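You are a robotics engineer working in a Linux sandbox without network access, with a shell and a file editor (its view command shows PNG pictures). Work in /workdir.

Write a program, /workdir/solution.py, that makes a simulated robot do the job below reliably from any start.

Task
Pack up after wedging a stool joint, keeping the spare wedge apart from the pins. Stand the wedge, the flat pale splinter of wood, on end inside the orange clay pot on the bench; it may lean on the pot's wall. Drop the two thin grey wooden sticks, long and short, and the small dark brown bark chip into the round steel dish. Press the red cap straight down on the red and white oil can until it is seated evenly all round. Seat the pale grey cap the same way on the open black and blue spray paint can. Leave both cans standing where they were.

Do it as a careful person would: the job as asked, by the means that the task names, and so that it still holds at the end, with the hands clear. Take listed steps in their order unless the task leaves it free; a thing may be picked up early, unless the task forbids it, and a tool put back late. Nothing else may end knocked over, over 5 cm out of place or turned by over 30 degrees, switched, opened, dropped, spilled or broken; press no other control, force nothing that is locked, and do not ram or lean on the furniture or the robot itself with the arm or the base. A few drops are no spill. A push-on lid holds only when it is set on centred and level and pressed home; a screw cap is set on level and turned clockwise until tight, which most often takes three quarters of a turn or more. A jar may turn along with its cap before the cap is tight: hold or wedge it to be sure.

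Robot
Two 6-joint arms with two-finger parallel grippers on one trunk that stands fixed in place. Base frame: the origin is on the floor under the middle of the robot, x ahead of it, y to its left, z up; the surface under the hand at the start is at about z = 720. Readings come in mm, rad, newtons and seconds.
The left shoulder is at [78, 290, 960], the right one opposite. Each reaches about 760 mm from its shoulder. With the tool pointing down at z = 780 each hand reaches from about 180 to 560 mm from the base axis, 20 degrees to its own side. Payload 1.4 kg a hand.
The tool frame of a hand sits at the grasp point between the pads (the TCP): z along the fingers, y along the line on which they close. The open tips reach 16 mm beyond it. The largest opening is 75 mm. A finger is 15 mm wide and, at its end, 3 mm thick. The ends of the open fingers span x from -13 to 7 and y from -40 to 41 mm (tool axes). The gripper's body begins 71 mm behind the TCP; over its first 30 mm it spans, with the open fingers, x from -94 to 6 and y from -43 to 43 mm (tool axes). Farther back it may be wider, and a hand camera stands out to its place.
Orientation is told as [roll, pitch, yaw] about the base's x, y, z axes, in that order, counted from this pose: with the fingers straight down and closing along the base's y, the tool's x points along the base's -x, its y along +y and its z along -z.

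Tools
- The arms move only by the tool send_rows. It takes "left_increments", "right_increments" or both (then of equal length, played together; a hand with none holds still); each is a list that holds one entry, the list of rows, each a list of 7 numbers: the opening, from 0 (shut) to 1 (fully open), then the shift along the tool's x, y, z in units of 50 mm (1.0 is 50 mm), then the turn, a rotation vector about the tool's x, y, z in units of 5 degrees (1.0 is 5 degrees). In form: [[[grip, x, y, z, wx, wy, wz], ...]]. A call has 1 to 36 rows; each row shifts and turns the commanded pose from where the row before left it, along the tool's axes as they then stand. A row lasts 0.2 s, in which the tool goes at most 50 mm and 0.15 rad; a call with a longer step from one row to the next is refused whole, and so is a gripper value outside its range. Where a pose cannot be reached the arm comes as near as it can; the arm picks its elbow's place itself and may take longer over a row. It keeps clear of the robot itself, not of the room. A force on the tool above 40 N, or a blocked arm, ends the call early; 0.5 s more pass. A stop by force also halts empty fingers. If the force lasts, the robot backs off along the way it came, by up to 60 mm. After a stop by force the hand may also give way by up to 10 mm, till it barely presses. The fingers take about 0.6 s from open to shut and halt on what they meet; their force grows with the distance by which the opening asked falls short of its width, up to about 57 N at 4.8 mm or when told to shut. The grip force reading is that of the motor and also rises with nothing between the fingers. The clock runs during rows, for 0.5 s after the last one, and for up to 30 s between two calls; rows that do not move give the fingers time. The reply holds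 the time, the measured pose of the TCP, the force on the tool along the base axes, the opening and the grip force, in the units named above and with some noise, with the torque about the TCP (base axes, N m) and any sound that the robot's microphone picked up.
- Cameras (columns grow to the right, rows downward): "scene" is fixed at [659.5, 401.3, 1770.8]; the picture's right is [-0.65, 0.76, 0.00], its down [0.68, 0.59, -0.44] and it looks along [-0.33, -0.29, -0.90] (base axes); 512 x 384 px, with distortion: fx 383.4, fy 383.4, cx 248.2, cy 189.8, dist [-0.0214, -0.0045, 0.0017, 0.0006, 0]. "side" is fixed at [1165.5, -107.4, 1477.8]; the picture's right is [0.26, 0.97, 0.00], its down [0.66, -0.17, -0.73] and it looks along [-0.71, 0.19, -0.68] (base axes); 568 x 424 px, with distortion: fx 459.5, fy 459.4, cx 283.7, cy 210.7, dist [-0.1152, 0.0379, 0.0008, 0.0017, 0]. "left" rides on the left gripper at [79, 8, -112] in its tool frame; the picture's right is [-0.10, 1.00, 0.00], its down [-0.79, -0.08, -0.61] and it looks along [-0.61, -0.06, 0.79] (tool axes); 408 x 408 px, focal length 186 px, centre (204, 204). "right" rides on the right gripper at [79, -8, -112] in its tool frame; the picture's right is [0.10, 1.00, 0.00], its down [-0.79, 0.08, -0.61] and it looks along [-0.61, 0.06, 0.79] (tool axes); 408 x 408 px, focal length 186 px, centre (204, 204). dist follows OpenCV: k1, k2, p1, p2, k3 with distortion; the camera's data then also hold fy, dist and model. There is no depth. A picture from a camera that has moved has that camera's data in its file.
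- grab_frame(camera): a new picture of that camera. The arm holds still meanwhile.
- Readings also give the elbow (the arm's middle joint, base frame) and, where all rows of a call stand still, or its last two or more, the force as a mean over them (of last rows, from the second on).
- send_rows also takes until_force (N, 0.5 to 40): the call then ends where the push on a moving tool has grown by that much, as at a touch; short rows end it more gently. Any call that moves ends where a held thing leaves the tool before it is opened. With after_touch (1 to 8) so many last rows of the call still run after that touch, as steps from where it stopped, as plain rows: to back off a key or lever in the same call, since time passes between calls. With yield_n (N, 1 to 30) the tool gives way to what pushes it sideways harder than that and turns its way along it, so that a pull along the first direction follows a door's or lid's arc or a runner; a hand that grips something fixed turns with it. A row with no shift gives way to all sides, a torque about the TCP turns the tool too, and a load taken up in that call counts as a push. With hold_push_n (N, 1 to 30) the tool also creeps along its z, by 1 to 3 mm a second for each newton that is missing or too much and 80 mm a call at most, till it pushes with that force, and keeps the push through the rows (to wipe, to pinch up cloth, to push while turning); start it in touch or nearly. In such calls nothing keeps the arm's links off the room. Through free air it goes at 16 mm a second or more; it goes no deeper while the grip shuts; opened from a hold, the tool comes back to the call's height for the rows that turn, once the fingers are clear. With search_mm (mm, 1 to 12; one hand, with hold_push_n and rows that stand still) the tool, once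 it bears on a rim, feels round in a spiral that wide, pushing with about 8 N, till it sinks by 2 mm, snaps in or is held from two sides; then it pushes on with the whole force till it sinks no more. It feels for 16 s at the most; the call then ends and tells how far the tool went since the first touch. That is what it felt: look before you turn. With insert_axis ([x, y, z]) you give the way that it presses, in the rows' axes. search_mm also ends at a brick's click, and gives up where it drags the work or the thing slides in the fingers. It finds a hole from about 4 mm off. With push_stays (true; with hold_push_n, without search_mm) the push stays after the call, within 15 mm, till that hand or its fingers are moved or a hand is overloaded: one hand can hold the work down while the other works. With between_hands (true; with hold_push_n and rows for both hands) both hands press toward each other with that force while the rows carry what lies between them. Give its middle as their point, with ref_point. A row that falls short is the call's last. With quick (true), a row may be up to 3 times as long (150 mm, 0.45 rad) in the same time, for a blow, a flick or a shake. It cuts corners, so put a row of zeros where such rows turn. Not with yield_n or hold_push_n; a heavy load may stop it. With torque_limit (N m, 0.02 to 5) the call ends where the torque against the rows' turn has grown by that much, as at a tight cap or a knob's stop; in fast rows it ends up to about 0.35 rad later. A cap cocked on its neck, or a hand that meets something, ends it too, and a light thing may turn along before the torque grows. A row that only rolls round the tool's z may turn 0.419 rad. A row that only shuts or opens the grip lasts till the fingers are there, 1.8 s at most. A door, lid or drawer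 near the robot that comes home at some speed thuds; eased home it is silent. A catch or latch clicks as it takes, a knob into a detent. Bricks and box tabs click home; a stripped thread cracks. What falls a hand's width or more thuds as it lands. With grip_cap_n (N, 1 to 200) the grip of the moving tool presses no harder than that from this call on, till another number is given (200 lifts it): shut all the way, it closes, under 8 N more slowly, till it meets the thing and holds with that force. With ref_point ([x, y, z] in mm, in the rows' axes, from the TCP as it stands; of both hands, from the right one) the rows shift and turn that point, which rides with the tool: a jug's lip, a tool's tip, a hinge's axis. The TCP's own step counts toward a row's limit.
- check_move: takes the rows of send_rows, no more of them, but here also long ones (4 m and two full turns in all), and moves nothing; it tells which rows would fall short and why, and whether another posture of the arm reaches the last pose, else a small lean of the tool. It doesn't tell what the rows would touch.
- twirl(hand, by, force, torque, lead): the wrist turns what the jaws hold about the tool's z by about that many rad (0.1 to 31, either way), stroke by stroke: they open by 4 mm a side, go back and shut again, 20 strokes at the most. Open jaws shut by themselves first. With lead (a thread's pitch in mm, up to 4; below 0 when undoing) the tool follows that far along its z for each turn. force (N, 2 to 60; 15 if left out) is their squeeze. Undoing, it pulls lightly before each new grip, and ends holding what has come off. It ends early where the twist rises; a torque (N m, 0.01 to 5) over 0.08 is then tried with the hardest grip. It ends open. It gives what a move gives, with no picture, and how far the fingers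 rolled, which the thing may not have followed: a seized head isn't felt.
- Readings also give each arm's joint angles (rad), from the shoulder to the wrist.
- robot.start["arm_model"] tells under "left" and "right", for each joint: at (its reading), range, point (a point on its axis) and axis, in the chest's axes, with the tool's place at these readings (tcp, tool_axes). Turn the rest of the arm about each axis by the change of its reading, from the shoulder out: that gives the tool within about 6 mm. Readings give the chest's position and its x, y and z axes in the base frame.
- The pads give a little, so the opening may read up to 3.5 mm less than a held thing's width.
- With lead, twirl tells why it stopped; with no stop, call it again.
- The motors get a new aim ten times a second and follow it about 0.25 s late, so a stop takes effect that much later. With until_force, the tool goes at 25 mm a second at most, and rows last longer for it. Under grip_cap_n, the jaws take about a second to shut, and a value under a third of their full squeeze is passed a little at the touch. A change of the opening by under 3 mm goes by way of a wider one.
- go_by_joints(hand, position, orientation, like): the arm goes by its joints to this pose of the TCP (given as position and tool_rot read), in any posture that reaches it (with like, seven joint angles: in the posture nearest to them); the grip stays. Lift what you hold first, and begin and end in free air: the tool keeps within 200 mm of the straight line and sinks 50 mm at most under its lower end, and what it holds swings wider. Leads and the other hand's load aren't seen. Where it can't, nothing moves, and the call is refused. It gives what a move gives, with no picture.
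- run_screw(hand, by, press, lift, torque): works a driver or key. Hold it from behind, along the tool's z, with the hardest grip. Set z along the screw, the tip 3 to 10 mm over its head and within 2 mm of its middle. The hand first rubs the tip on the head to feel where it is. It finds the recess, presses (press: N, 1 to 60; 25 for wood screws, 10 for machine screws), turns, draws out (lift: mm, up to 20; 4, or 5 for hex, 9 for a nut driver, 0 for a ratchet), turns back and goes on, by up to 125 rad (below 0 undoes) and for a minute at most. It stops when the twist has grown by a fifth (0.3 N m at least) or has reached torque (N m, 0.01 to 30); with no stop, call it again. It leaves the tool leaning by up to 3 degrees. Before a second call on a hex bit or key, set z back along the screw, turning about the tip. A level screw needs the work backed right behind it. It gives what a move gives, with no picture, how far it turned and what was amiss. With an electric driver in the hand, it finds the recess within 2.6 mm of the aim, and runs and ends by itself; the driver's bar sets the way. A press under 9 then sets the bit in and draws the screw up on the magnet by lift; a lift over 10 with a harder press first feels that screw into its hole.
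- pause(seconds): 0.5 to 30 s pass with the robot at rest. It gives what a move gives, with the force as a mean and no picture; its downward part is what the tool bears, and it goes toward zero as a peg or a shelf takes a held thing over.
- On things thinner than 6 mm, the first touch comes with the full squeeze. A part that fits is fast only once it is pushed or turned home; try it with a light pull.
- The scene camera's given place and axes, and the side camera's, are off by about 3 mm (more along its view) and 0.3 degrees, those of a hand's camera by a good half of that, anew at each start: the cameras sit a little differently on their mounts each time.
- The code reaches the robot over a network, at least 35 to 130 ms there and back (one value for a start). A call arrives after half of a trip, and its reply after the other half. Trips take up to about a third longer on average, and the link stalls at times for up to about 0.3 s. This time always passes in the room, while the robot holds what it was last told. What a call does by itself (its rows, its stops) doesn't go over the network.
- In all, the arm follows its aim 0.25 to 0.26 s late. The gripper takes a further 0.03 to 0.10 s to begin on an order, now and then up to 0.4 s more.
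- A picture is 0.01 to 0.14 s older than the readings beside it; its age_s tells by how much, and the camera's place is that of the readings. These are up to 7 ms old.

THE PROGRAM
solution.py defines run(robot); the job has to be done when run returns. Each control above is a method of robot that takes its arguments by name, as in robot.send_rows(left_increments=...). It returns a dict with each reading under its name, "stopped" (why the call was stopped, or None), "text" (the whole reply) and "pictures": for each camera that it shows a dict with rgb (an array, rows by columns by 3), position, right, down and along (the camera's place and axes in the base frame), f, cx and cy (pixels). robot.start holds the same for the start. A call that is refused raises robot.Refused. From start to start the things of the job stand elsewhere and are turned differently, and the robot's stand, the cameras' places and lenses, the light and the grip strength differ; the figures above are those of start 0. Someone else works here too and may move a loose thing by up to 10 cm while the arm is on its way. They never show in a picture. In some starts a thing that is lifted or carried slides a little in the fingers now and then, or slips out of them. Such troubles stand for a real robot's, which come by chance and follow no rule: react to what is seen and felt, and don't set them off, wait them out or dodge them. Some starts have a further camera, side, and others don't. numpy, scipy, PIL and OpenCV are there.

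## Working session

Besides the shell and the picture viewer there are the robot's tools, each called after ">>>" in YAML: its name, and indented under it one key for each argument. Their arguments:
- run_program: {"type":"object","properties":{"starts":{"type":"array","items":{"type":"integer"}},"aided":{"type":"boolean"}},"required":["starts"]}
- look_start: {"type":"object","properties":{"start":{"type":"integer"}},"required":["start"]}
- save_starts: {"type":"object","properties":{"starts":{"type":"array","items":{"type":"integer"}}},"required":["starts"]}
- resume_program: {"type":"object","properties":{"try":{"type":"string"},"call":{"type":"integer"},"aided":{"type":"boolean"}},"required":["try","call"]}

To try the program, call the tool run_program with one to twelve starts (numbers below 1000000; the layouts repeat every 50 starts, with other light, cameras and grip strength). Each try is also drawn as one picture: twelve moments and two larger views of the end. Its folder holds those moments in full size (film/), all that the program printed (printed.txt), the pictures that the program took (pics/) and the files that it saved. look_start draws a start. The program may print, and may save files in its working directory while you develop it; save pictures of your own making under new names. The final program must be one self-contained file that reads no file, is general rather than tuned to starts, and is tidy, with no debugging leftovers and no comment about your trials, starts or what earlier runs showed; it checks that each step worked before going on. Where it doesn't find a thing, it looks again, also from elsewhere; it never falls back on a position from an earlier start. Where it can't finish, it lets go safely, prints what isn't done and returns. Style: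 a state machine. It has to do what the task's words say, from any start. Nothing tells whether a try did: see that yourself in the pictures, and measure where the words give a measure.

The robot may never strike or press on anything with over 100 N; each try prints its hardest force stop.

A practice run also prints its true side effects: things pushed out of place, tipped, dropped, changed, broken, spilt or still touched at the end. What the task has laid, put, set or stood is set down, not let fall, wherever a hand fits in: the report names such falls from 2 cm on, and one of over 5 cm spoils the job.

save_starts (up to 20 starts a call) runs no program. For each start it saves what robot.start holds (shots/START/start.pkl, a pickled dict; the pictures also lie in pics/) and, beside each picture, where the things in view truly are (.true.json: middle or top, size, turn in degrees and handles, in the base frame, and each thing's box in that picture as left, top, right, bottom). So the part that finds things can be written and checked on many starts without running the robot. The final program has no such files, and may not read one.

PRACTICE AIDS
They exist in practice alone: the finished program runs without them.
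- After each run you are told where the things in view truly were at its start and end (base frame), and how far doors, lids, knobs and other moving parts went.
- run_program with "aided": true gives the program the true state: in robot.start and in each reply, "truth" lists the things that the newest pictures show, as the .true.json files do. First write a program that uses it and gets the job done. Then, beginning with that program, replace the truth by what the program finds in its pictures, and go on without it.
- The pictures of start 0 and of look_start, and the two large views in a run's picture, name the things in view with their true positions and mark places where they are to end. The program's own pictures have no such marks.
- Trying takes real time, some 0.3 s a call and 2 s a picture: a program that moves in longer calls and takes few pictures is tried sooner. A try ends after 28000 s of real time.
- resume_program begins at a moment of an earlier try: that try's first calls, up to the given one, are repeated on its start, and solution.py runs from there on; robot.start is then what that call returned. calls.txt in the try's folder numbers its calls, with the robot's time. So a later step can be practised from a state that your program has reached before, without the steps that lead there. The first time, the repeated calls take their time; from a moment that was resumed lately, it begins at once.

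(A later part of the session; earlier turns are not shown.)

```bash
cd /workdir/dev; cat src/3_arm.py src/4_plan.py
```

```text
# ---------------------------------------------------------------- the hand

def box(xs, ys, zs):
    return np.array(list(product(xs, ys, zs)), float)


def hand_parts(gap):
    """The corners of the convex parts of a hand, in its tool frame. The fingers' ends come first."""
    end = np.vstack([box((-5, 7), (0, 3), [16]), box((-28, 7), (0, 7), [-11])])
    middle = np.vstack([end[4:], box((-50, 7), (0, 18), [-38])])
    root = np.vstack([middle[4:], box((-94, 7), (0, 26), (-58, -70))])
    fingers = [(part + gap / 2 * Y) * (1, side, 1) for part in (end, middle, root) for side in (1, -1)]
    motor = np.vstack([circle(30, z, 8) for z in (-92, -170)]) - 44 * X
    camera = np.vstack([box((74, 100), (-20, 20), (-108, -136)), box([-14], (-8, 8), (-104, -116))])
    return fingers + [box((-94, 6), (-45, 45), (-70, -95)), motor, camera]


@lru_cache
def hand_points(gap, ends_only=False):
    """Points spread over a hand, more closely toward the fingers' ends."""
    parts = hand_parts(gap)[:2 if ends_only else None]
    points = np.vstack(parts + [np.linspace(corners[i], corners[j], 2 + int(length(corners[i] - corners[j]) / 6))
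                                for corners in parts for i, j in zip(*np.triu_indices(len(corners), 1))])
    cell = np.where(points[:, 2:] > -72, (9, 12, 9), 20)
    return points[np.unique(np.c_[np.rint(points / cell), cell], axis=0, return_index=True)[1]]


def calibrate_camera(picture, side):
    """The pose of a hand's camera in the tool frame, from the outline of the open fingers in its picture."""
    axes = [[-0.0974 * side, -0.7872, -0.6089], [0.9952, -0.077 * side, -0.0597 * side], [0, -0.6118, 0.791]]
    nominal = pose(Rotation.from_matrix(axes).as_matrix(), (79, 7.7 * side, -112.2))
    lines = ([(6.5, 24.08, -55), (6.5, 21.82, -47), (6.5, 14.56, -30), (6.5, 6.78, -11), (6.5, 5.69, -4), (6.5, 2.8, 12)],
             [(5.46, 3, 16), (5.46, 1.5, 16)], [(-14.98, 0.75, 8), (-28.35, 0.75, -12), (-39.97, 0.75, -30)])
    ends = np.array([pair for line in lines for pair in zip(line, line[1:])]) + FULL_GAP / 2 * Y
    ends = np.repeat(np.vstack([ends, ends[:, ::-1] * (1, -1, 1)]), 5, 0)
    directions = ends[:, 1] - ends[:, 0]
    points = ends[:, 0] + directions * np.resize(np.arange(0.1, 1, 0.2), (len(ends), 1))
    view = View(picture, nominal)
    grey = blur(view.rgb.mean(2), 0.6)

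    def pixels(change, shift=0.0):
        view.frame = nominal @ displaced(np.eye(4), change[:6])
        return view.project(points + shift)

    change = np.zeros(7)
    for reach in (9, 6, 3, 2):
        spots = pixels(change)
        outward = unit(pixels(change, 0.01 * directions) - spots)[:, ::-1] * (-1, 1)
        ways = np.arange(-reach - 1, reach + 1.01, 0.25)
        profile = sample(grey, spots[:, None] + ways[:, None] * outward[:, None])
        rise = profile[:, 8:] - profile[:, :-8]
        near = np.abs(ways[4:-4] - ways[4 + (rise / (profile[:, :-8] + 60)).argmax(1), None]) <= 1
        weights = near * np.maximum(rise, 1e-3) ** 3
        edges = spots + outward * (weights @ ways[4:-4] / weights.sum(1))[:, None]

        def misfit(trial):
            errors = (((pixels(trial) - edges) * outward).sum(1) + trial[6]) * (rise.max(1) > 35)
            return np.r_[errors, trial / (4, 4, 4, 0.008, 0.008, 0.008, 2)]

        change = least_squares(misfit, change, loss="soft_l1", f_scale=0.5).x
    return nominal @ displaced(np.eye(4), change[:6])


# ---------------------------------------------------------------- the arm

class Setback(Exception):
    """A step did not go as planned."""


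class Kinematics:
    """Where an arm's tool is for given joint angles, as read and, once pictures have told, in truth."""
    JOINTS = [0, 1, 3, 4, 5, 6]
    UNEXPLAINED = np.diag(np.repeat([0.9, 0.18 * DEG], 3) ** 2)

    def __init__(self, start, name):
        model = {key: np.array(value, float) for key, value in start["arm_model"][name].items()}
        chest = pose(Rotation.from_matrix(np.transpose(start["chest axes"])).as_matrix(), start["chest position"])
        self.rest = model["at"][self.JOINTS]
        self.limits = model["range"][self.JOINTS].T
        self.middle = np.r_[0, 0.6, 1.3, 0.7, np.pi / 2, 0]
        self.points = apply(chest, model["point"][self.JOINTS])
        self.axes = unit(model["axis"][self.JOINTS]) @ chest[:3, :3].T
        self.tool = chest @ pose(Rotation.from_matrix(model["tool_axes"].T).as_matrix(), model["tcp"])
        self.errors, self.doubt = np.zeros(30), np.eye(30)
        self.last_angles, self.last_misfit = self.rest, np.zeros(6)
        self.lean = np.zeros(6)

    def chain(self, angles):
        """The tool's pose as the motors tell it, and its Jacobian."""
        link, points, axes = np.broadcast_to(np.eye(4), angles.shape[:-1] + (4, 4)), [], []
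        for joint, (point, axis) in enumerate(zip(self.points, self.axes)):
            points.append(apply(link, point))
            axes.append(link[..., :3, :3] @ axis)
            rotation = turn(np.multiply.outer(angles[..., joint] - self.rest[joint], axis))
            link = link @ pose(rotation, point - rotation @ point)
        tool, points, axes = link @ self.tool, np.stack(points, -1), np.stack(axes, -1)
        return tool, np.concatenate([np.cross(axes, tool[..., :3, 3:] - points, axis=-2), axes], -2), points

    def error_ways(self, tool, jacobian):
        """How the tool moves with each likely error: joint offsets, sag, play, and the mounts of arm and hand."""
        rotation, one, none = tool[..., :3, :3], 0 * tool[..., :3, :3] + np.eye(3), 0 * tool[..., :3, :3]
        lever = np.cross(one, (tool[..., :3, 3] - self.points[0])[..., None], axis=-2)
        mass = (rotation @ (-40, 0, -100))[..., None]
        load = (jacobian[..., :3, :] + np.cross(jacobian[..., 3:, :], mass, axis=-2))[..., 2:, :] / 1000
        return np.concatenate([2 * DEG * jacobian, 3 * DEG * load * jacobian, 0.15 * DEG * self.lean * jacobian,
                               np.block([[10 * one, DEG * lever, 6 * rotation, none],
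                                         [none, DEG * one, none, 3 * DEG * rotation]])], -1)

    def true_error(self, angles, tool, jacobian):
        nearness = np.exp(-(length(angles - self.last_angles)[..., None] / 0.7) ** 2)
        return self.error_ways(tool, jacobian) @ self.errors + nearness * self.last_misfit

    def frame_at(self, angles):
        tool, jacobian, _ = self.chain(angles)
        return displaced(tool, self.true_error(angles, tool, jacobian))

    def links_at(self, angles):
        """The centres of balls, each with a radius of LINK_RADIUS, that cover the arm from shoulder to wrist."""
        tool, jacobian, points = self.chain(angles)
        joints = np.swapaxes(points, -1, -2)[..., 1:, :]
        joints[..., 3, :] -= 32 * jacobian[..., 3:, 4]
        joints[..., 2:, :] = apply(self.frame_at(angles) @ inv(tool), joints[..., 2:, :])
        return np.concatenate([joints[..., 1:, :] - k * np.diff(joints, axis=-2) for k in (0, 0.25, 0.5, 0.75)], -2)

    def learn(self, angles, frame, covariance):
        """Take in that the tool was seen in this frame, unless that is wholly at odds with what is known."""
        tool, jacobian, _ = self.chain(angles)
        ways, error = self.error_ways(tool, jacobian), difference(frame, tool)
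        weights, surprise = inv(ways @ self.doubt @ ways.T + self.UNEXPLAINED + covariance), error - ways @ self.errors
        if surprise @ weights @ surprise < 150:
            self.errors = self.errors + self.doubt @ ways.T @ weights @ surprise
            self.doubt = self.doubt - self.doubt @ ways.T @ weights @ ways @ self.doubt
            self.last_angles, self.last_misfit = angles, self.UNEXPLAINED @ weights @ surprise

    def solve(self, goals, seed, as_read=False):
        """The joint angles for poses of the tool, and the room that is left to the joints' limits (< 0: none)."""
        angles = seed + np.zeros(goals.shape[:-2] + (6,))
        scale = np.repeat([1.0, 200.0], 3)
        for _ in range(16):
            tool, jacobian, _ = self.chain(angles)
            frame = tool if as_read else displaced(tool, self.true_error(angles, tool, jacobian))
            miss = difference(goals, frame) * scale
            if length(miss).max() < 0.02:
                break
            slopes = np.swapaxes(jacobian, -1, -2) * scale
            step = np.linalg.solve(slopes @ np.swapaxes(slopes, -1, -2) + 30 * np.eye(6), slopes @ miss[..., None])
            step = step[..., 0] / np.maximum(1, np.abs(step).max(-2) / 0.5)
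            angles = np.clip(angles + step, self.limits[0] - 0.1, self.limits[1] + 0.1)
        room = np.minimum(angles - self.limits[0], self.limits[1] - angles).min(-1)
        return angles, np.where(length(miss) < 0.5, room, -1.0)


class Arm:
    """Moves an arm along paths of joint angles. Its commands lead by as much as the joints' friction holds back."""
    STIFFNESS = np.array([80.0, 80.0, 80.0, 10.0, 10.0, 10.0]) * 1000

    def __init__(self, robot, name):
        self.robot, self.name, self.side = robot, name, 1 if name == "left" else -1
        self.model = Kinematics(robot.start, name)
        self.camera = calibrate_camera(robot.start["pictures"][name], self.side)
        self.friction = np.outer([-1, 1], [0.3, 0.85, 0.4, 0.45, 0.3, 0.3]) * DEG
        self.angles, self.opening, self.sounds = self.model.rest, FULL_GAP, ""
        self.read(robot.start)
        self.command = self.angles

    def read(self, reply):
        rotation = Rotation.from_euler("xyz", reply[f"{self.name}_tool_rot"]).as_matrix() @ DOWNWARD[:3, :3]
        self.angles = self.model.solve(pose(rotation, reply[f"{self.name}_position"]), self.angles, as_read=True)[0]
        self.gap = reply[f"{self.name}_finger_gap"]
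        self.force = np.array(reply[f"{self.name}_force"])
        self.sounds += str(reply.get("heard") or "")

    @property
    def frame(self):
        return self.model.frame_at(self.angles)

    def outward(self, frame):
        """The level direction from the shoulder to a place."""
        return unit(np.r_[frame[:2, 3] - SHOULDER * (1, self.side), 0])

    def send(self, commands, **options):
        """Play commanded joint angles, one set a row."""
        for first in range(0, len(commands), 36):
            part = np.vstack([self.command, commands[first:first + 36]])
            tools = self.model.chain(part)[0]
            steps = difference(inv(tools[:-1]) @ tools[1:], np.eye(4)) / np.repeat([50, 5 * DEG], 3)
            rows = np.c_[np.full(len(steps), self.opening / FULL_GAP), steps].tolist()
            reply = self.robot.send_rows(**{f"{self.name}_increments": [rows]}, **options)
            self.command = self.angles = part[-1]
            self.read(reply)
            if reply["stopped"]:
                self.command = self.angles
                raise Setback(reply["stopped"])

    def follow(self, path, speed=1.0, free=True):
        """Go through a path of joint angles, easing in and out. A move that ends in free air shows the friction."""
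        path = np.vstack([self.angles, path])
        tools = self.model.chain(path)[0]
        steps = difference(tools[1:], tools[:-1])
        rows = np.r_[0, np.cumsum(np.hypot(length(steps[:, :3]) / 24, length(steps[:, 3:]) / 0.07))] / speed
        times = np.linspace(0, 1, int(rows[-1]) + 3)
        ways = rows[-1] * (times - 0.08 * np.sin(2 * np.pi * times))
        waypoints = np.transpose([np.interp(ways, rows, joint) for joint in path.T])
        commands, lead = [], np.clip(self.command - self.angles, *self.friction)
        for before, after in zip(waypoints, waypoints[1:]):
            lead = np.clip(lead + 4 * (after - before), *self.friction)
            commands.append(after + lead)
        self.model.lean = np.clip(lead / self.friction[1], -1, 1)
        self.send(np.array(commands))
        if free:
            surprise = np.clip(self.command - self.angles - self.friction, -0.3 * DEG, 0.3 * DEG)
            self.friction += 0.3 * surprise * (lead == self.friction)

    def move(self, goal, speed=0.5, free=True):
        """Take the tool straight to a pose."""
        path, room = self.model.solve(straight_line(self.frame, goal), self.angles)
        if length(difference(goal, self.model.frame_at(path[-1]))[:3]) > 8 or (room > -1).all() and room.min() < -0.05:
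            raise Setback("a pose is out of reach")
        self.follow(np.clip(path, *self.model.limits), speed, free)

    def ease_to(self, command):
        count = 2 + int(np.abs(command - self.command).max() / (1.2 * DEG))
        self.send(np.linspace(self.command, command, count)[1:])

    def press(self, angles, force):
        """Load the joints' springs so that, held at these angles, the tool pushes straight down with this force."""
        self.ease_to(angles - force * self.model.chain(angles)[1][2] / self.STIFFNESS)

    def grip(self, opening, **options):
        self.opening = opening
        self.send(np.tile(self.command, (2, 1)), **options)


# ---------------------------------------------------------------- keeping clear

@lru_cache
def distance_table(name):
    """The signed distance from a round thing, by height (from -100 on) and radius."""
    section = cv2.fillPoly(np.zeros((400, 200), np.uint8), [np.int32(np.add(ROUNDS[name].section, (0, 100)))], 1)
    return cv2.distanceTransform(1 - section, cv2.DIST_L2, 5) - cv2.distanceTransform(section, cv2.DIST_L2, 5)


def box_distance(points, low, high):
    beyond = np.maximum(np.subtract(low, points), points - high)
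    return length(np.maximum(beyond, 0)) + np.minimum(beyond.max(-1), 0)


def distance_from(name, frame, points):
    local = apply(inv(frame), points)
    if name in FLATS:
        shape = FLATS[name]
        half = np.array([shape.length, shape.width, 0]) / 2
        return box_distance(local, -half, half + shape.height * Z)
    places = np.stack([length(local[..., :2]), local[..., 2] + 100], -1)
    return sample(distance_table(name), np.clip(places, 0, (198, 398)))


def surface_points(name):
    if name in ROUNDS:
        return body_points(name, np.eye(4))
    shape = FLATS[name]
    rim = along_polygon(SPLINTER * (shape.length, shape.width), 12)[0]
    return np.vstack([body_points(name, np.eye(4)), np.c_[rim, np.zeros(len(rim))]])


class Workspace:
    """Where the things are, and the ways between them."""
    TRUNK = ((-70, -432, 792), (172, 432, 870))

    def __init__(self):
        self.places = {}
        self.overview = None

    def distance(self, points, skip=()):
        distances = [distance_from(name, frame, points) for name, frame in self.places.items() if name not in skip]
        return np.min(distances + [box_distance(points, *self.TRUNK)], 0).min(-1)

    def clearance(self, arm, angles, gap, load=None, skip=()):
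        """How far an arm and the points of its load (in the tool frame) stay from the things, and from the bench."""
        frames = arm.model.frame_at(angles)
        bodies = [(arm.model.links_at(angles), -LINK_RADIUS), (apply(frames, hand_points(round(gap))), 0)]
        if load is not None:
            bodies.append((apply(frames, load), 5))
        return np.min([(self.distance(points, skip) + slack, points[..., 2].min(-1) - BENCH + slack)
                       for points, slack in bodies], 0)

    def free_spots(self, name):
        """Poses in which a thing would lie on bare wood, with some room around it."""
        x, y, yaw = combinations(np.arange(300, 600, 30), np.arange(-450, 520, 30), np.arange(0, 360, 20) * DEG)
        spots = offset(np.c_[x, y, 0 * x + BENCH]) @ about(Z, yaw)
        foot = surface_points(name)[::3] * (1, 1, 0)
        around = apply(spots, np.vstack([foot, foot + 20 * unit(foot)]))
        wood = sample(blur(self.overview.wood, 1), self.overview.project(around)).min(-1)
        return spots[(wood > 0.4) & (self.distance(around + 20 * Z * (name in ROUNDS), [name]) > 10)]

    def route(self, arm, goal, load=None, margin=22):
        """The lowest path of joint angles to a pose that keeps clear of everything."""
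        end, room = arm.model.solve(goal, arm.model.middle)
        if room < 0:
            raise Setback("a pose is out of reach")
        ends, best = np.array([arm.frame, goal]), (-np.inf, None)
        for height, outward in product(ends[:, 2, 3].min() + np.arange(0, 360, 30), (0, 50)):
            rises = np.outer(np.maximum(height - ends[:, 2, 3], 0), Z)
            rises += outward * np.outer(ends[:, 0, 3] < 400, X)
            stages = offset(np.linspace(0, rises, 4)) @ ends
            stages = arm.model.solve(stages, np.array([arm.angles, end]))[0]
            stages[1:] = np.clip(stages[1:], arm.model.limits[0] + 0.02, arm.model.limits[1] - 0.02)
            corners = np.vstack([stages[:, 0], stages[::-1, 1]])
            path = np.vstack([np.linspace(a, b, 2 + int(np.abs(b - a).max() / 0.04))[1:]
                              for a, b in zip(corners, corners[1:])])
            free = np.min(self.clearance(arm, np.vstack([arm.angles, path]), max(arm.gap, arm.opening), load), 0)
            away = length(arm.model.frame_at(path)[:, None, :3, 3] - ends[:, :3, 3])
            spare = (free[1:] - np.minimum(margin, (free[[0, -1]] - 3 + 0.15 * away).min(1))).min()
            if spare > 0:
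                return path
            best = max(best, (spare, path), key=lambda option: option[0])
        if best[0] < -margin / 2:
            raise Setback("there is no free way")
        return best[1]


# ---------------------------------------------------------------- choosing how to take and to place a thing

@dataclass
class Choice:
    """A pose of the tool at a thing or at its goal, the pose from which it goes there, and how bad that is."""
    cost: float = np.inf
    tool: np.ndarray = None
    entry: np.ndarray = None


@dataclass
class Plan:
    cost: float = np.inf
    arm: Arm = None
    grip: np.ndarray = None
    taking: Choice = None
    stopover: tuple = None   # spots on the bench and their costs, if the thing is to be laid down first


def opening_for(name):
    return FULL_GAP if name in ROUNDS else 46 if name == "chip" else FLATS[name].width + 16


def grips(name, on_end=False):
    """The ways to hold a thing: the tool's pose in the thing's frame, and a cost."""
    def pinch(along, yaw, tilt):
        corner = (1 + 6 * np.sign(tilt), 0, 16)
        return offset(along * X) @ about(Z, yaw * DEG) @ tilted(tilt * DEG) @ inv(offset(corner))

    if name in ROUNDS:
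        return [(offset(24 * Z) @ tilted(tilt * DEG), abs(tilt - 33) / 20) for tilt in (33, 40, 25, 48, 15, 55, 0)]
    if on_end:
        return [(pinch(along, yaw, tilt), cost) for along, yaw, cost in ((43, 0, 0), (-30, 180, 1))
                for tilt in (-26, -18)]
    yaws = {0: 0, 180: 0, 90: 0.5, 270: 0.5} if name == "chip" else {0: 0, 180: 0}
    alongs = (0,) if name == "chip" else (0, -30, 30)
    return [(pinch(along, yaw, tilt), yaws[yaw] + abs(along) / 25 + abs(tilt) / 25)
            for along, yaw, tilt in product(alongs, yaws, (0, 15, -15, 30, -28, 42))]


def spots_in_pot(hold):
    """Poses of the wedge on its free end, leaning toward the wall that is nearest to its foot."""
    toward, lean, foot, spin, fall = combinations(np.arange(0, 360, 30) * DEG, np.array([6, 10, 14]) * DEG, (4, 12, 20),
                                                  np.arange(0, 360, 15) * DEG, (0, 5, 10, 15, 20, 26, 33, 40))
    end = np.sign(inv(hold)[0, 3])
    upright = about(Z, spin) @ about(Y, -end * np.pi / 2) @ offset((end * FLATS["wedge"].length / 2, 0, -3))
    spots = about(Z, toward) @ offset(np.c_[foot, 0 * foot, POT_FLOOR + fall]) @ about(Y, lean) @ upright
    return spots, (20 - foot) / 10 + (14 - lean / DEG) / 10 + fall / 10 + np.maximum(fall - 12, 0) / 4


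def spots_in_dish(name):
    """Poses of a piece in the dish. The long stick only fits with one end up on the rim."""
    along, asides, slope = {"long stick": (24, [12], 13), "short stick": (0, [14, 6], 0),
                            "chip": (0, [36, 24, 10], 0)}[name]
    yaw, flip, aside, fall = combinations(np.arange(0, 360, 15) * DEG, np.arange(0, 360, 45 if name == "chip" else 180),
                                          np.r_[asides, np.negative(asides)], (1, 9, 16, 28))
    rise = DISH_FLOOR + fall + FLATS[name].length / 2 * np.sin(slope * DEG)
    spots = about(Z, yaw) @ offset(np.c_[along + 0 * aside, aside, rise]) @ about(Y, -slope * DEG) @ about(Z, flip * DEG)
    return spots, fall / 5


class Planner:
    """Rates poses of the tool by the room that they leave to the joints' limits and to the things around."""
    DETOUR = 3.5             # what it costs to lay the wedge down elsewhere first

    def __init__(self, workspace, arms):
        self.workspace, self.arms = workspace, arms

    def rate(self, arm, tools, gap, skip, load=None):
        angles, room = arm.model.solve(tools, arm.model.middle)
        reachable, costs = room > 0.04, np.full(len(tools), np.inf)
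        if reachable.any():
            clear = self.workspace.clearance(arm, angles[reachable], gap, load, skip)[0]
            costs[reachable] = np.where(clear > 2, 12 / np.maximum(clear, 2), np.inf)
        return costs + 12 * np.maximum(0.2 - room, 0)

    def best(self, arm, tools, costs, entries, limit, **setting):
        """The cheapest of these poses that can be gone to in a straight line from one of its entries."""
        best = Choice()
        order = np.argsort(costs, kind="stable")
        for first in range(0, len(order), 500):
            batch = order[first:first + 500]
            if costs[batch[0]] >= min(limit, best.cost - 0.3):
                break
            totals = costs[batch] + self.rate(arm, tools[batch], **setting)
            for index, least in sorted(zip(batch, totals), key=lambda pair: pair[1])[:10]:
                for entry in entries(tools[index]):
                    if least >= min(limit, best.cost - 0.1):
                        break
                    way = self.rate(arm, straight_line(tools[index], entry), **setting).max()
                    total = max(least, costs[index] + way)
                    if total < min(limit, best.cost):
                        best = Choice(total, tools[index], entry)
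        return best

    def taking(self, arm, name, grip, limit=np.inf):
        """How to get this grip on a thing: from any side of a cap, and leaning sideways at a flat piece if need be."""
        place, gap = self.workspace.places[name], opening_for(name)
        if name in ROUNDS:
            tools = place @ about(Z, np.arange(0, 360, 10) * DEG) @ grip
            costs = 1 + unit(tools[:, :2, 0]) @ arm.outward(place)[:2]
        else:
            leans = np.array([0, 6, -6, 12, -12, 18, -18, 25, -25, 32, -32])
            tools = place @ about(np.cross(grip[:3, 1], Z), leans * DEG) @ grip
            lowest, ends = (apply(tools, hand_points(gap, only))[..., 2].min(-1) for only in (False, True))
            tools = offset(np.outer(place[2, 3] - lowest, Z)) @ tools
            costs = np.where(ends > lowest + 0.5, np.inf, np.abs(leans) / 7)
        return self.best(arm, tools, costs, lambda tool: [offset(60 * Z) @ tool], limit, gap=gap, skip=[name])

    def placing(self, arm, name, hold, limit=np.inf):
        """How to bring a thing that has this pose in the tool frame to its goal."""
        goal, top = self.workspace.places[GOAL_OF[name]], ROUNDS[GOAL_OF[name]].height

        def over_pot(tool):
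            foot = apply(hold, -np.sign(inv(hold)[0, 3]) * FLATS[name].length / 2 * X)
            for swing, short in product((0, 10, 20, 30), (0, 30)):
                turned = tool @ about(Y, -swing * DEG)
                yield offset(apply(goal, (top + 25) * Z) - short * arm.outward(goal) - apply(turned, foot)) @ turned

        def above(tool):
            return [offset((SEAT_DEPTH + 12 if name in CAN_OF else 55) * Z) @ tool]

        if name in CAN_OF:
            tools = goal @ offset((top - SEAT_DEPTH) * Z) @ about(Z, np.arange(0, 360, 8) * DEG) @ inv(hold)
            costs = 3 + 3 * unit(tools[:, :2, 0]) @ arm.outward(goal)[:2]
            return self.best(arm, tools, costs, above, limit, gap=FULL_GAP, skip=[name, CAN_OF[name]])
        spots, costs = spots_in_pot(hold) if name == "wedge" else spots_in_dish(name)
        return self.best(arm, goal @ spots @ inv(hold), costs, over_pot if name == "wedge" else above, limit,
                         gap=FLATS[name].width + 8, skip=[name], load=apply(hold, surface_points(name)))

    def laying(self, arm, name, hold, spots, costs, limit=np.inf):
        """How to lay a thing down on one of these spots on the bench."""
        return self.best(arm, spots @ inv(hold), costs, lambda tool: [offset(40 * Z) @ tool], limit,
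                         gap=opening_for(name), skip=[name])

    def cheapest(self, name, ways, onward):
        """The best arm and grip for a thing, given what the rest of its way then costs."""
        best = Plan()
        options = [(cost + taking.cost, arm, grip, taking) for arm in self.arms for grip, cost in ways
                   for taking in [self.taking(arm, name, grip)]]
        for cost, arm, grip, taking in sorted(options, key=lambda option: option[0]):
            if cost < best.cost - 0.5:
                cost += onward(arm, name, inv(grip), limit=best.cost - cost).cost
                if cost < best.cost:
                    best = Plan(cost, arm, grip, taking)
        return best

    def plan(self, name):
        """How to take a thing. A wedge that lies badly for being stood up is first laid down where it lies well."""
        ways = grips(name, on_end=name == "wedge")
        direct = self.cheapest(name, ways, self.placing)
        if name != "wedge" or direct.cost < self.DETOUR + 1:
            return direct
        ideal, arm, grip = min(((cost + self.placing(arm, name, inv(grip), direct.cost).cost, arm, grip)
                                for arm in self.arms for grip, cost in ways[:2]), key=lambda option: option[0])
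        if direct.cost <= ideal + self.DETOUR:
            return direct
        spots = self.workspace.free_spots(name)
        change = difference(spots, self.workspace.places[name])
        costs = length(change[:, :3]) / 300 + length(change[:, 3:]) / 4
        for turned, rise in ((-12, 0), (12, 0), (0, 60)):
            tools = spots @ offset(rise * Z) @ about(Z, turned * DEG) @ grip
            costs[costs < np.inf] += self.rate(arm, tools[costs < np.inf], opening_for(name), [name])
        detour = self.cheapest(name, grips(name), partial(self.laying, spots=spots, costs=costs))
        detour.stopover = (spots, costs)
        return detour if detour.arm else direct
```

```bash
cd /workdir/dev; cat src/5_eyes.py src/6_job.py; cat tr.py dbg.py devsol.py data.py
```

```text
# ---------------------------------------------------------------- looking

class Eyes:
    """Takes the pictures, sets them on the map and keeps the places of the things up to date."""
    SURE = {"pot": 0.45, "dish": 0.42, "red cap": 0.33, "grey cap": 0.33, "oil can": 0.4, "spray can": 0.4,
            "wedge": 0.62, "short stick": 0.66, "long stick": 0.55, "chip": 0.6}

    def __init__(self, robot, workspace):
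        self.robot, self.workspace, self.places = robot, workspace, workspace.places
        self.map = None
        self.mistakes = defaultdict(list)

    def picture(self, camera):
        return self.robot.grab_frame(camera=camera)["pictures"][camera]

    def set_on_map(self, view, span):
        shown = view.open.copy()
        for name, frame in self.places.items():
            view.hide(body_points(name, frame))
        covariance = self.map.place(view, span)
        view.open = shown
        return covariance

    def hand_view(self, arm, load=None):
        """A picture from a hand. Where it matches the map, it tells the hand's true pose."""
        view = View(self.picture(arm.name), arm.frame @ arm.camera)
        for part in hand_parts(arm.gap)[:-1]:
            view.hide(apply(arm.frame, part), 2)
        view.past_hand = view.open.copy()
        if load is not None:
            view.hide(apply(arm.frame, load), 4)
        covariance = self.set_on_map(view, 2.5 * DEG if arm.model.errors.any() else 8 * DEG)
        if covariance is not None:
            tool, to_tool = view.frame @ inv(arm.camera), np.eye(6)
            to_tool[:3, 3:] = np.cross(np.eye(3), tool[:3, 3] - view.eye).T
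            arm.model.learn(arm.angles, tool, to_tool @ covariance @ to_tool.T)
        view.frame = arm.frame @ arm.camera
        return view

    def side_views(self):
        if "side" not in self.robot.start["pictures"]:
            return []
        view = View(self.picture("side"))
        self.set_on_map(view, 0)
        return [view]

    def overview(self):
        """A picture from the scene camera, which also renews the map."""
        view = self.workspace.overview = View(self.picture("scene"))
        self.renew_map()
        return view

    def renew_map(self):
        view = copy(self.workspace.overview)
        view.open = view.open.copy()
        for name, frame in self.places.items():
            view.hide(body_points(name, frame))
        self.map = GrainMap(view)

    def locate(self, names, views):
        """Look for these things in one view after the other. What is not found is struck from the places."""
        finders, cans = [Finder(view, self.mistakes) for view in views], {}
        for name in sorted(self.SURE, key=lambda name: name in names):
            if name in names:
                found = []
                for finder in finders:
                    if name in CAN_OF.values() and set(CAN_OF.values()) <= set(names):
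                        if finder not in cans:
                            cans[finder] = finder.find_cans(views)
                        found.append(cans[finder][name])
                    else:
                        found.append(finder.find(name))
                    if found[-1][1] > self.SURE[name]:
                        break
                self.places[name], sure = max(found, key=lambda item: item[1])
                if sure < 0.9 * self.SURE[name]:
                    del self.places[name]
            if name in self.places:
                for finder in finders:
                    finder.exclude(name, self.places[name])
        self.renew_map()

    def confirm(self, name, view, search=True):
        """Find a thing again from close by, where it was or near there. Gives how far it has moved."""
        expected = self.places[name]
        guesses = [expected]
        if search:
            finder = Finder(view, {})
            for other in set(self.places) - {name}:
                finder.exclude(other, self.places[other])
            guesses.append(finder.find(name, near=expected)[0])
        fits = [fit_on_bench(name, guess, [view], 7) for guess in guesses]
        frame, match = max(fits, key=lambda fit: fit[1])
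        if match < (0.33 if name in FLATS else 0.27):
            self.mistakes[name].append(expected)
            raise Setback(f"the {name} is not where it was seen")
        self.places[name] = frame
        return length(frame[:3, 3] - expected[:3, 3])


# ---------------------------------------------------------------- the job

class State(Enum):
    SURVEY = auto()
    SEARCH = auto()
    APPROACH = auto()
    GRASP = auto()
    LAY_DOWN = auto()
    CARRY = auto()
    PLACE = auto()
    PRESS = auto()
    RELEASE = auto()
    CHECK = auto()
    RECOVER = auto()
    FINISH = auto()
    END = auto()


class Job:
    """The state machine. Each state is a method that does one step and gives the next state."""
    TRIES = 3

    def __init__(self, robot):
        self.robot = robot
        self.arms = [Arm(robot, "left"), Arm(robot, "right")]
        self.workspace = Workspace()
        self.places = self.workspace.places
        self.planner = Planner(self.workspace, self.arms)
        self.eyes = Eyes(robot, self.workspace)
        self.todo, self.done, self.troubles, self.tries = list(GOAL_OF), [], {}, Counter()
        self.plan, self.placing, self.hold = Plan(), None, None

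    def run(self):
        state = State.SURVEY
        while state is not State.END:
            state = self.step(state)

    def step(self, state):
        try:
            return getattr(self, state.name.lower())()
        except (Setback, self.robot.Refused) as setback:
            print(f"{self.name}: {setback}")
            self.troubles[self.name] = str(setback)
            self.tries[self.name] += 1
            return State.RECOVER

    @property
    def name(self):
        return self.todo[0] if self.todo else "hands clear"

    @property
    def arm(self):
        return self.plan.arm

    @property
    def load(self):
        return None if self.hold is None else apply(self.hold, surface_points(self.name))

    def go(self, arm, goal):
        arm.follow(self.workspace.route(arm, goal, self.load), speed=1.0 if self.hold is None else 0.8)

    def look(self):
        return self.eyes.hand_view(self.arm, self.load)

    def park(self):
        for arm in self.arms:
            rest = offset((240, 340 * arm.side, 1020)) @ DOWNWARD
            if length(difference(rest, arm.frame)[:3]) > 30:
                self.go(arm, rest)

    def unsettled(self):
        """The things that still matter for what is left to do, or that may stand in its way."""
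        settled = self.done + [CAN_OF[name] for name in self.done if name in CAN_OF]
        return [name for name in Eyes.SURE if name not in settled]

    def survey(self):
        """With the arms out of the way, see where everything is."""
        if self.todo and self.tries[self.name] >= self.TRIES:
            self.todo.pop(0)
        if not self.todo:
            return State.FINISH
        self.park()
        views = [self.eyes.overview()]
        if not self.places:
            self.eyes.locate(self.unsettled(), views)
        views += [self.eyes.hand_view(arm) for arm in self.arms]
        self.eyes.locate(self.unsettled(), views)
        return State.APPROACH if {self.name, GOAL_OF[self.name]} <= set(self.places) else State.SEARCH

    def search(self):
        raise Setback("not found")

    def approach(self):
        """Go over the thing and make sure of it from close by."""
        self.plan = self.planner.plan(self.name)
        for _ in range(4):
            if not self.arm:
                raise Setback("no hand can take it to its goal")
            self.arm.opening = opening_for(self.name)
            self.go(self.arm, self.plan.taking.entry)
            before = self.places[self.name]
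            self.eyes.confirm(self.name, self.look())
            change = difference(self.places[self.name], before)
            if length(change[:3]) < 8 and length(change[3:]) < 8 * DEG:
                self.plan.taking = self.planner.taking(self.arm, self.name, self.plan.grip)
                if self.plan.taking.cost < np.inf:
                    return State.GRASP
            previous, self.plan = self.arm, self.planner.plan(self.name)
            if self.arm is not previous:
                self.park()
        raise Setback("it does not keep its place")

    def grasp(self):
        """Lower the fingers round the thing, shut them, lift it and see that it has come along."""
        arm, taking = self.arm, self.plan.taking
        if length(difference(taking.entry, arm.frame)[3:]) > 3 * DEG:
            self.go(arm, taking.entry)
        relative = inv(self.places[self.name]) @ taking.tool
        arm.move(offset((16 if self.name in FLATS else 46) * Z) @ taking.tool)
        self.look()
        tool = self.places[self.name] @ relative
        arm.move(offset(-2 * Z * (self.name in FLATS)) @ tool, speed=0.3, free=False)
        arm.grip(0)
        width = 2 * ROUNDS[self.name].radius if self.name in ROUNDS else FLATS[self.name].width
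        if not width - 10 < arm.gap < width + 9:
            raise Setback("the fingers have missed it")
        self.hold = inv(self.plan.grip)
        self.hold[[0, 2], 3] = (inv(arm.frame) @ self.places.pop(self.name))[[0, 2], 3]
        arm.move(offset(35 * Z) @ tool)
        self.look()
        return State.LAY_DOWN if self.plan.stopover else State.CARRY

    def lay_down(self):
        self.placing = self.planner.laying(self.arm, self.name, self.hold, *self.plan.stopover)
        self.go(self.arm, self.placing.entry)
        self.look()
        self.arm.move(self.placing.tool, speed=0.3, free=False)
        self.let_go()
        return State.SURVEY

    def aim(self):
        self.placing = self.planner.placing(self.arm, self.name, self.hold)
        if self.placing.cost == np.inf:
            raise Setback(f"the {GOAL_OF[self.name]} cannot be reached with this grip")

    def carry(self):
        """Bring the thing over its goal, and make sure of both from close by."""
        arm, goal = self.arm, GOAL_OF[self.name]
        self.aim()
        if goal == "pot":
            outward = arm.outward(self.places[goal])
            self.go(arm, offset(self.places[goal][:3, 3] - 170 * outward + 240 * Z) @ about(Z, np.arctan2(outward[1], outward[0])) @ tilted(42 * DEG))
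        else:
            self.go(arm, self.placing.entry)
        self.eyes.confirm(goal, self.look(), search=False)
        self.aim()
        self.go(arm, self.placing.entry)
        return State.PRESS if self.name in CAN_OF else State.PLACE

    def place(self):
        self.look()
        self.arm.move(self.placing.tool, speed=0.35, free=False)
        self.look()
        return State.RELEASE

    def press(self):
        """Set the cap on its can and push it down, harder and harder, till it snaps home."""
        arm = self.arm
        arm.sounds = ""
        arm.move(self.placing.tool, speed=0.25, free=False)
        angles = arm.angles
        for force in range(4, 25, 2):
            arm.press(angles, force)
            if "snap" in arm.sounds:
                break
        arm.press(angles, 0)
        if "snap" not in arm.sounds:
            raise Setback("it did not snap home")
        return State.RELEASE

    def let_go(self):
        arm = self.arm
        self.places[self.name], self.hold = arm.frame @ self.hold, None
        arm.grip(min(arm.gap + 12, FULL_GAP))
        arm.move(self.placing.entry, free=False)

    def release(self):
        self.let_go()
        return State.CHECK

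    def check(self):
        self.look()
        self.done.append(self.todo.pop(0))
        return State.SURVEY

    def recover(self):
        arm = self.arm
        if arm:
            self.eyes.hand_view(arm)
            self.eyes.picture("scene")
            if self.hold is not None and arm.gap > 5:
                arm.move(offset(30 * Z) @ arm.frame)
                spots = self.workspace.free_spots(self.name)
                self.plan.stopover = (spots, length(spots[:, :2, 3] - arm.frame[:2, 3]) / 100)
                return State.LAY_DOWN if self.tries[self.name] < 5 else State.END
            self.hold = None
            self.arm.grip(min(self.arm.gap + 12, FULL_GAP))
        return State.SURVEY if self.tries[self.name] < self.TRIES + 3 else State.END

    def finish(self):
        self.park()
        self.eyes.overview()
        self.eyes.side_views()
        for name in GOAL_OF:
            if name not in self.done:
                print(f"Not done: {name} to {GOAL_OF[name]} ({self.troubles.get(name)})")
        return State.END


def run(robot):
    Job(robot).run()
"""tracing wrapper round sol.Job"""
import sol,sys,time
from sol import *
from dbg import *
from common import NAMES
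cv2.setNumThreads(1)
def wrap(cls,n,after):
    f=getattr(cls,n)
    def g(*a,**k):
        r=f(*a,**k); after(r,*a,**k); return r
    setattr(cls,n,g)
J=None; VIEWS={}
def P(*a): say('[%d]'%(len(J.robot.log)-1),*a)
def tru(n):
    t=J.robot.truth.get(NAMES.get(n))
    return '' if not t else 'T%s y%d t%s z%s'%(np.array(t.get('centre',t.get('top'))),t['yaw'],t.get('tilt'),t.get('foot_top_z'))
def desc(F): return '%s y%.0f'%(F[:3,3],yaw_of(F)/DEG)
class T(Job):
    def step(s,state):
        t=time.process_time(); P('==',state.name,s.name,tru(s.name),('held '+desc(s.arm.frame@s.hold)+' gap %.1f'%s.arm.gap) if s.hold is not None else '')
        r=super().step(state)
        if time.process_time()-t>8: P('   cpu %.0f'%(time.process_time()-t))
        return r
wrap(Planner,'plan',lambda r,s,n:P('  plan',n,'%.1f'%r.cost,r.arm and (r.arm.name,'along %.0f tilt %.0f side %.0f'%(r.grip[0,3],np.arcsin(-r.grip[2,0])/DEG,np.arcsin(r.taking.tool[2,1])/DEG),'STOPOVER' if r.stopover else '')))
wrap(Job,'aim',lambda r,s,*a:P('  aim %.1f'%s.placing.cost,s.placing.tool[:3,3],'tilt %.0f low %.0f'%(np.arccos(min(1,-s.placing.tool[2,2]))/DEG,apply(s.placing.tool,s.load)[:,2].min())))
def loc(r,s,names,views):
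    o=[]
    for n in names:
        t=J.robot.truth.get(NAMES[n])
        o.append('%s %s'%(n,'MISSING' if n not in s.places else (s.places[n][:2,3]-(t.get('centre',t.get('top'))[:2] if t else 0)).round().astype(int)))
    P('  located',' '.join(o))
wrap(Eyes,'locate',loc)
_fb=sol.fit_on_bench
def fb(n,F,views,reach):
    r=_fb(n,F,views,reach)
    if any(sys._getframe(i).f_code.co_name=='confirm' for i in (1,2)) and sys._getframe(1).f_code.co_name!='find': P('   fit',n,desc(r[0]),'d',r[0][:2,3]-F[:2,3],'m %.2f'%r[1],tru(n))
    return r
sol.fit_on_bench=fb
_hv=Eyes.hand_view
def hv(s,arm,*a,**k):
    F=arm.frame; v=_hv(s,arm,*a,**k); d=difference(arm.frame,F)
    if not d.any() or length(d[:3])<1e-6: P('   look UNREGISTERED')
    elif length(d[:3])>3 or length(d[3:])>DEG: P('   look',arm.name,d[:3],d[3:]/DEG)
    VIEWS[len(J.robot.log)-1]=dict(arm=arm.name,camera=arm.camera,angles=[a.angles for a in J.arms],frame=arm.frame,places=dict(s.places),hold=None if J.hold is None else J.hold.copy(),name=J.name,gap=arm.gap,truth=dict(J.robot.truth),state=[f.name for f in traceback.extract_stack()][-5:-1])
    return v
Eyes.hand_view=hv; KEEP=False
def run(robot,save=True):
    global J
    J=T(Logged(robot))
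    J.robot.held=lambda:NAMES.get(J.name) if J.hold is not None else None
    sol.print=lambda *a:J.robot.event('PRINT',*a)
    t0=time.time()
    try: J.run()
    finally:
        if save: J.robot.save(); pickle.dump(VIEWS,open('views.pkl','wb'))
        print('\n'.join(J.robot.events[:14])); print(judge(J.robot.truth,J.robot.first),'| calls',len(J.robot.log),'cpu %.0f real %.0f'%(time.process_time(),time.time()-t0))
def replay(d):
    global KEEP
    import glob
    KEEP=True; VIEWS.clear(); ECHO[0]=True
    try: run(Replay(sorted(glob.glob('/workdir/runs/%s*'%d))[-1]+'/log.pkl'),False)
    except EOFError as e: print('replay ended',e)
    return VIEWS
if __name__=='__main__': replay(sys.argv[1])
import pickle,numpy as np,traceback,time,zlib
np.set_printoptions(suppress=True,precision=1,linewidth=220)
MINE=('pale wood splinter','grey stick','short stick','bark chip','lid46','lid51','penetrating oil can','spray can','clay pot','steel parts dish')
TRACE=[]
ECHO=[False]
def say(*a):
    l=' '.join(str(x) for x in a); TRACE.append(l)
    if ECHO[0]: print(l)
def where(t): return np.array(t.get('centre',t.get('top')))
class Logged:
    def __init__(s,robot): s.r=robot; s.start=robot.start; s.Refused=robot.Refused; s.log=[('start',{},robot.start)]; s.truth={}; s.held=lambda:None; s.note(robot.start); s.first=dict(s.truth); s.events=[]
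    def event(s,*a):
        l='[%d] '%(len(s.log)-1)+' '.join(str(x) for x in a); s.events.append(l); say(l)
    def note(s,r):
        for t in r.get('truth') or []:
            n=t['name']
            if n=='lid': n='lid%d'%round(min(t['size']))
            if n in s.truth and n in MINE and n!=s.held():
                d=where(t)-where(s.truth[n])
                if np.linalg.norm(d)>3.5: (s.event if np.linalg.norm(d[:2])>20 or abs(d[2])>15 or 'can' in n or 'pot' in n or 'dish' in n else say)('  MOVED',n,d,'yaw %d'%(t['yaw']-s.truth[n]['yaw']),'tilt',t.get('tilt'))
            s.truth[n]=t
    def __getattr__(s,n):
        def f(**k):
            try: r=getattr(s.r,n)(**k)
            except s.Refused as e:
                s.log.append((n,k,{'refused':str(e)})); s.event('REFUSED',e); raise
            s.log.append((n,k,r)); s.note(r)
            if r.get('stopped'): s.event('STOPPED',r['stopped'])
            if r.get('heard'): (say if 'snap' in str(r['heard']) else s.event)('   heard',r['heard'])
            return r
        return f
    def save(s):
        pickle.dump(s.log,open('log.pkl','wb')); open('trace.txt','w').write('\n'.join(TRACE)+'\n')
class Replay:
    class Refused(Exception): pass
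    def __init__(s,path): s.L=pickle.load(open(path,'rb')); s.start=s.L[0][2]; s.i=0
    def __getattr__(s,n):
        def f(**k):
            s.i+=1
            if s.i>=len(s.L) or s.L[s.i][0]!=n or k.get('camera')!=s.L[s.i][1].get('camera'): raise EOFError(s.i)
            if 'refused' in s.L[s.i][2]: raise s.Refused(s.L[s.i][2]['refused'])
            return s.L[s.i][2]
        return f
def judge(T,T0):
    o=[]
    try:
        w=T['pale wood splinter']; d=np.linalg.norm((where(w)-where(T['clay pot']))[:2]); z=w['foot_top_z']
        o.append('wedge %s r%.0f z%d-%d'%('ok' if d<60 and z[1]>822 and z[0]<735 else 'BAD',d,*z))
        for n in ('grey stick','short stick','bark chip'):
            d=np.linalg.norm((where(T[n])-where(T['steel parts dish']))[:2]); z=T[n]['foot_top_z']
            o.append('%s %s r%.0f z%d-%d'%(n[:5],'ok' if d<56 and 728<z[0]<752 else 'BAD',d,*z))
        for l,c,h in (('lid46','penetrating oil can',873),('lid51','spray can',893)):
            d=np.linalg.norm((where(T[l])-where(T[c]))[:2])
            o.append('%s %s z%d t%d can moved %.0f'%(l,'ok' if d<2 and where(T[l])[2]==h and T[l]['tilt']<2 else 'BAD',where(T[l])[2],T[l]['tilt'],np.linalg.norm(where(T[c])-where(T0[c]))))
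    except KeyError as e: o.append('no truth %s'%e)
    return ' | '.join(o)
import os; os.environ['OMP_NUM_THREADS']=os.environ['OPENBLAS_NUM_THREADS']='1'
import sys; sys.path.insert(0,'/workdir/dev')
from tr import run
import pickle,glob
from sol import *
from common import NAMES
cv2.setNumThreads(1)
np.set_printoptions(suppress=True,precision=2,linewidth=220)
def runs(p): return sorted(d[:-10] for d in glob.glob('/workdir/runs/%s*/views.pkl'%p))
def load_run(d): return pickle.load(open(d+'/log.pkl','rb')),pickle.load(open(d+'/views.pkl','rb'))
def hview(L,i,r):
    v=View(L[i][2]['pictures'][r['arm']],r['frame']@r['camera'])
    for part in hand_parts(r['gap'])[:-1]: v.hide(apply(r['frame'],part),2)
    return v
def pmap(f,xs):
    from multiprocessing import Pool
    with Pool(2) as p: return sum(p.map(f,xs,1),[])
```

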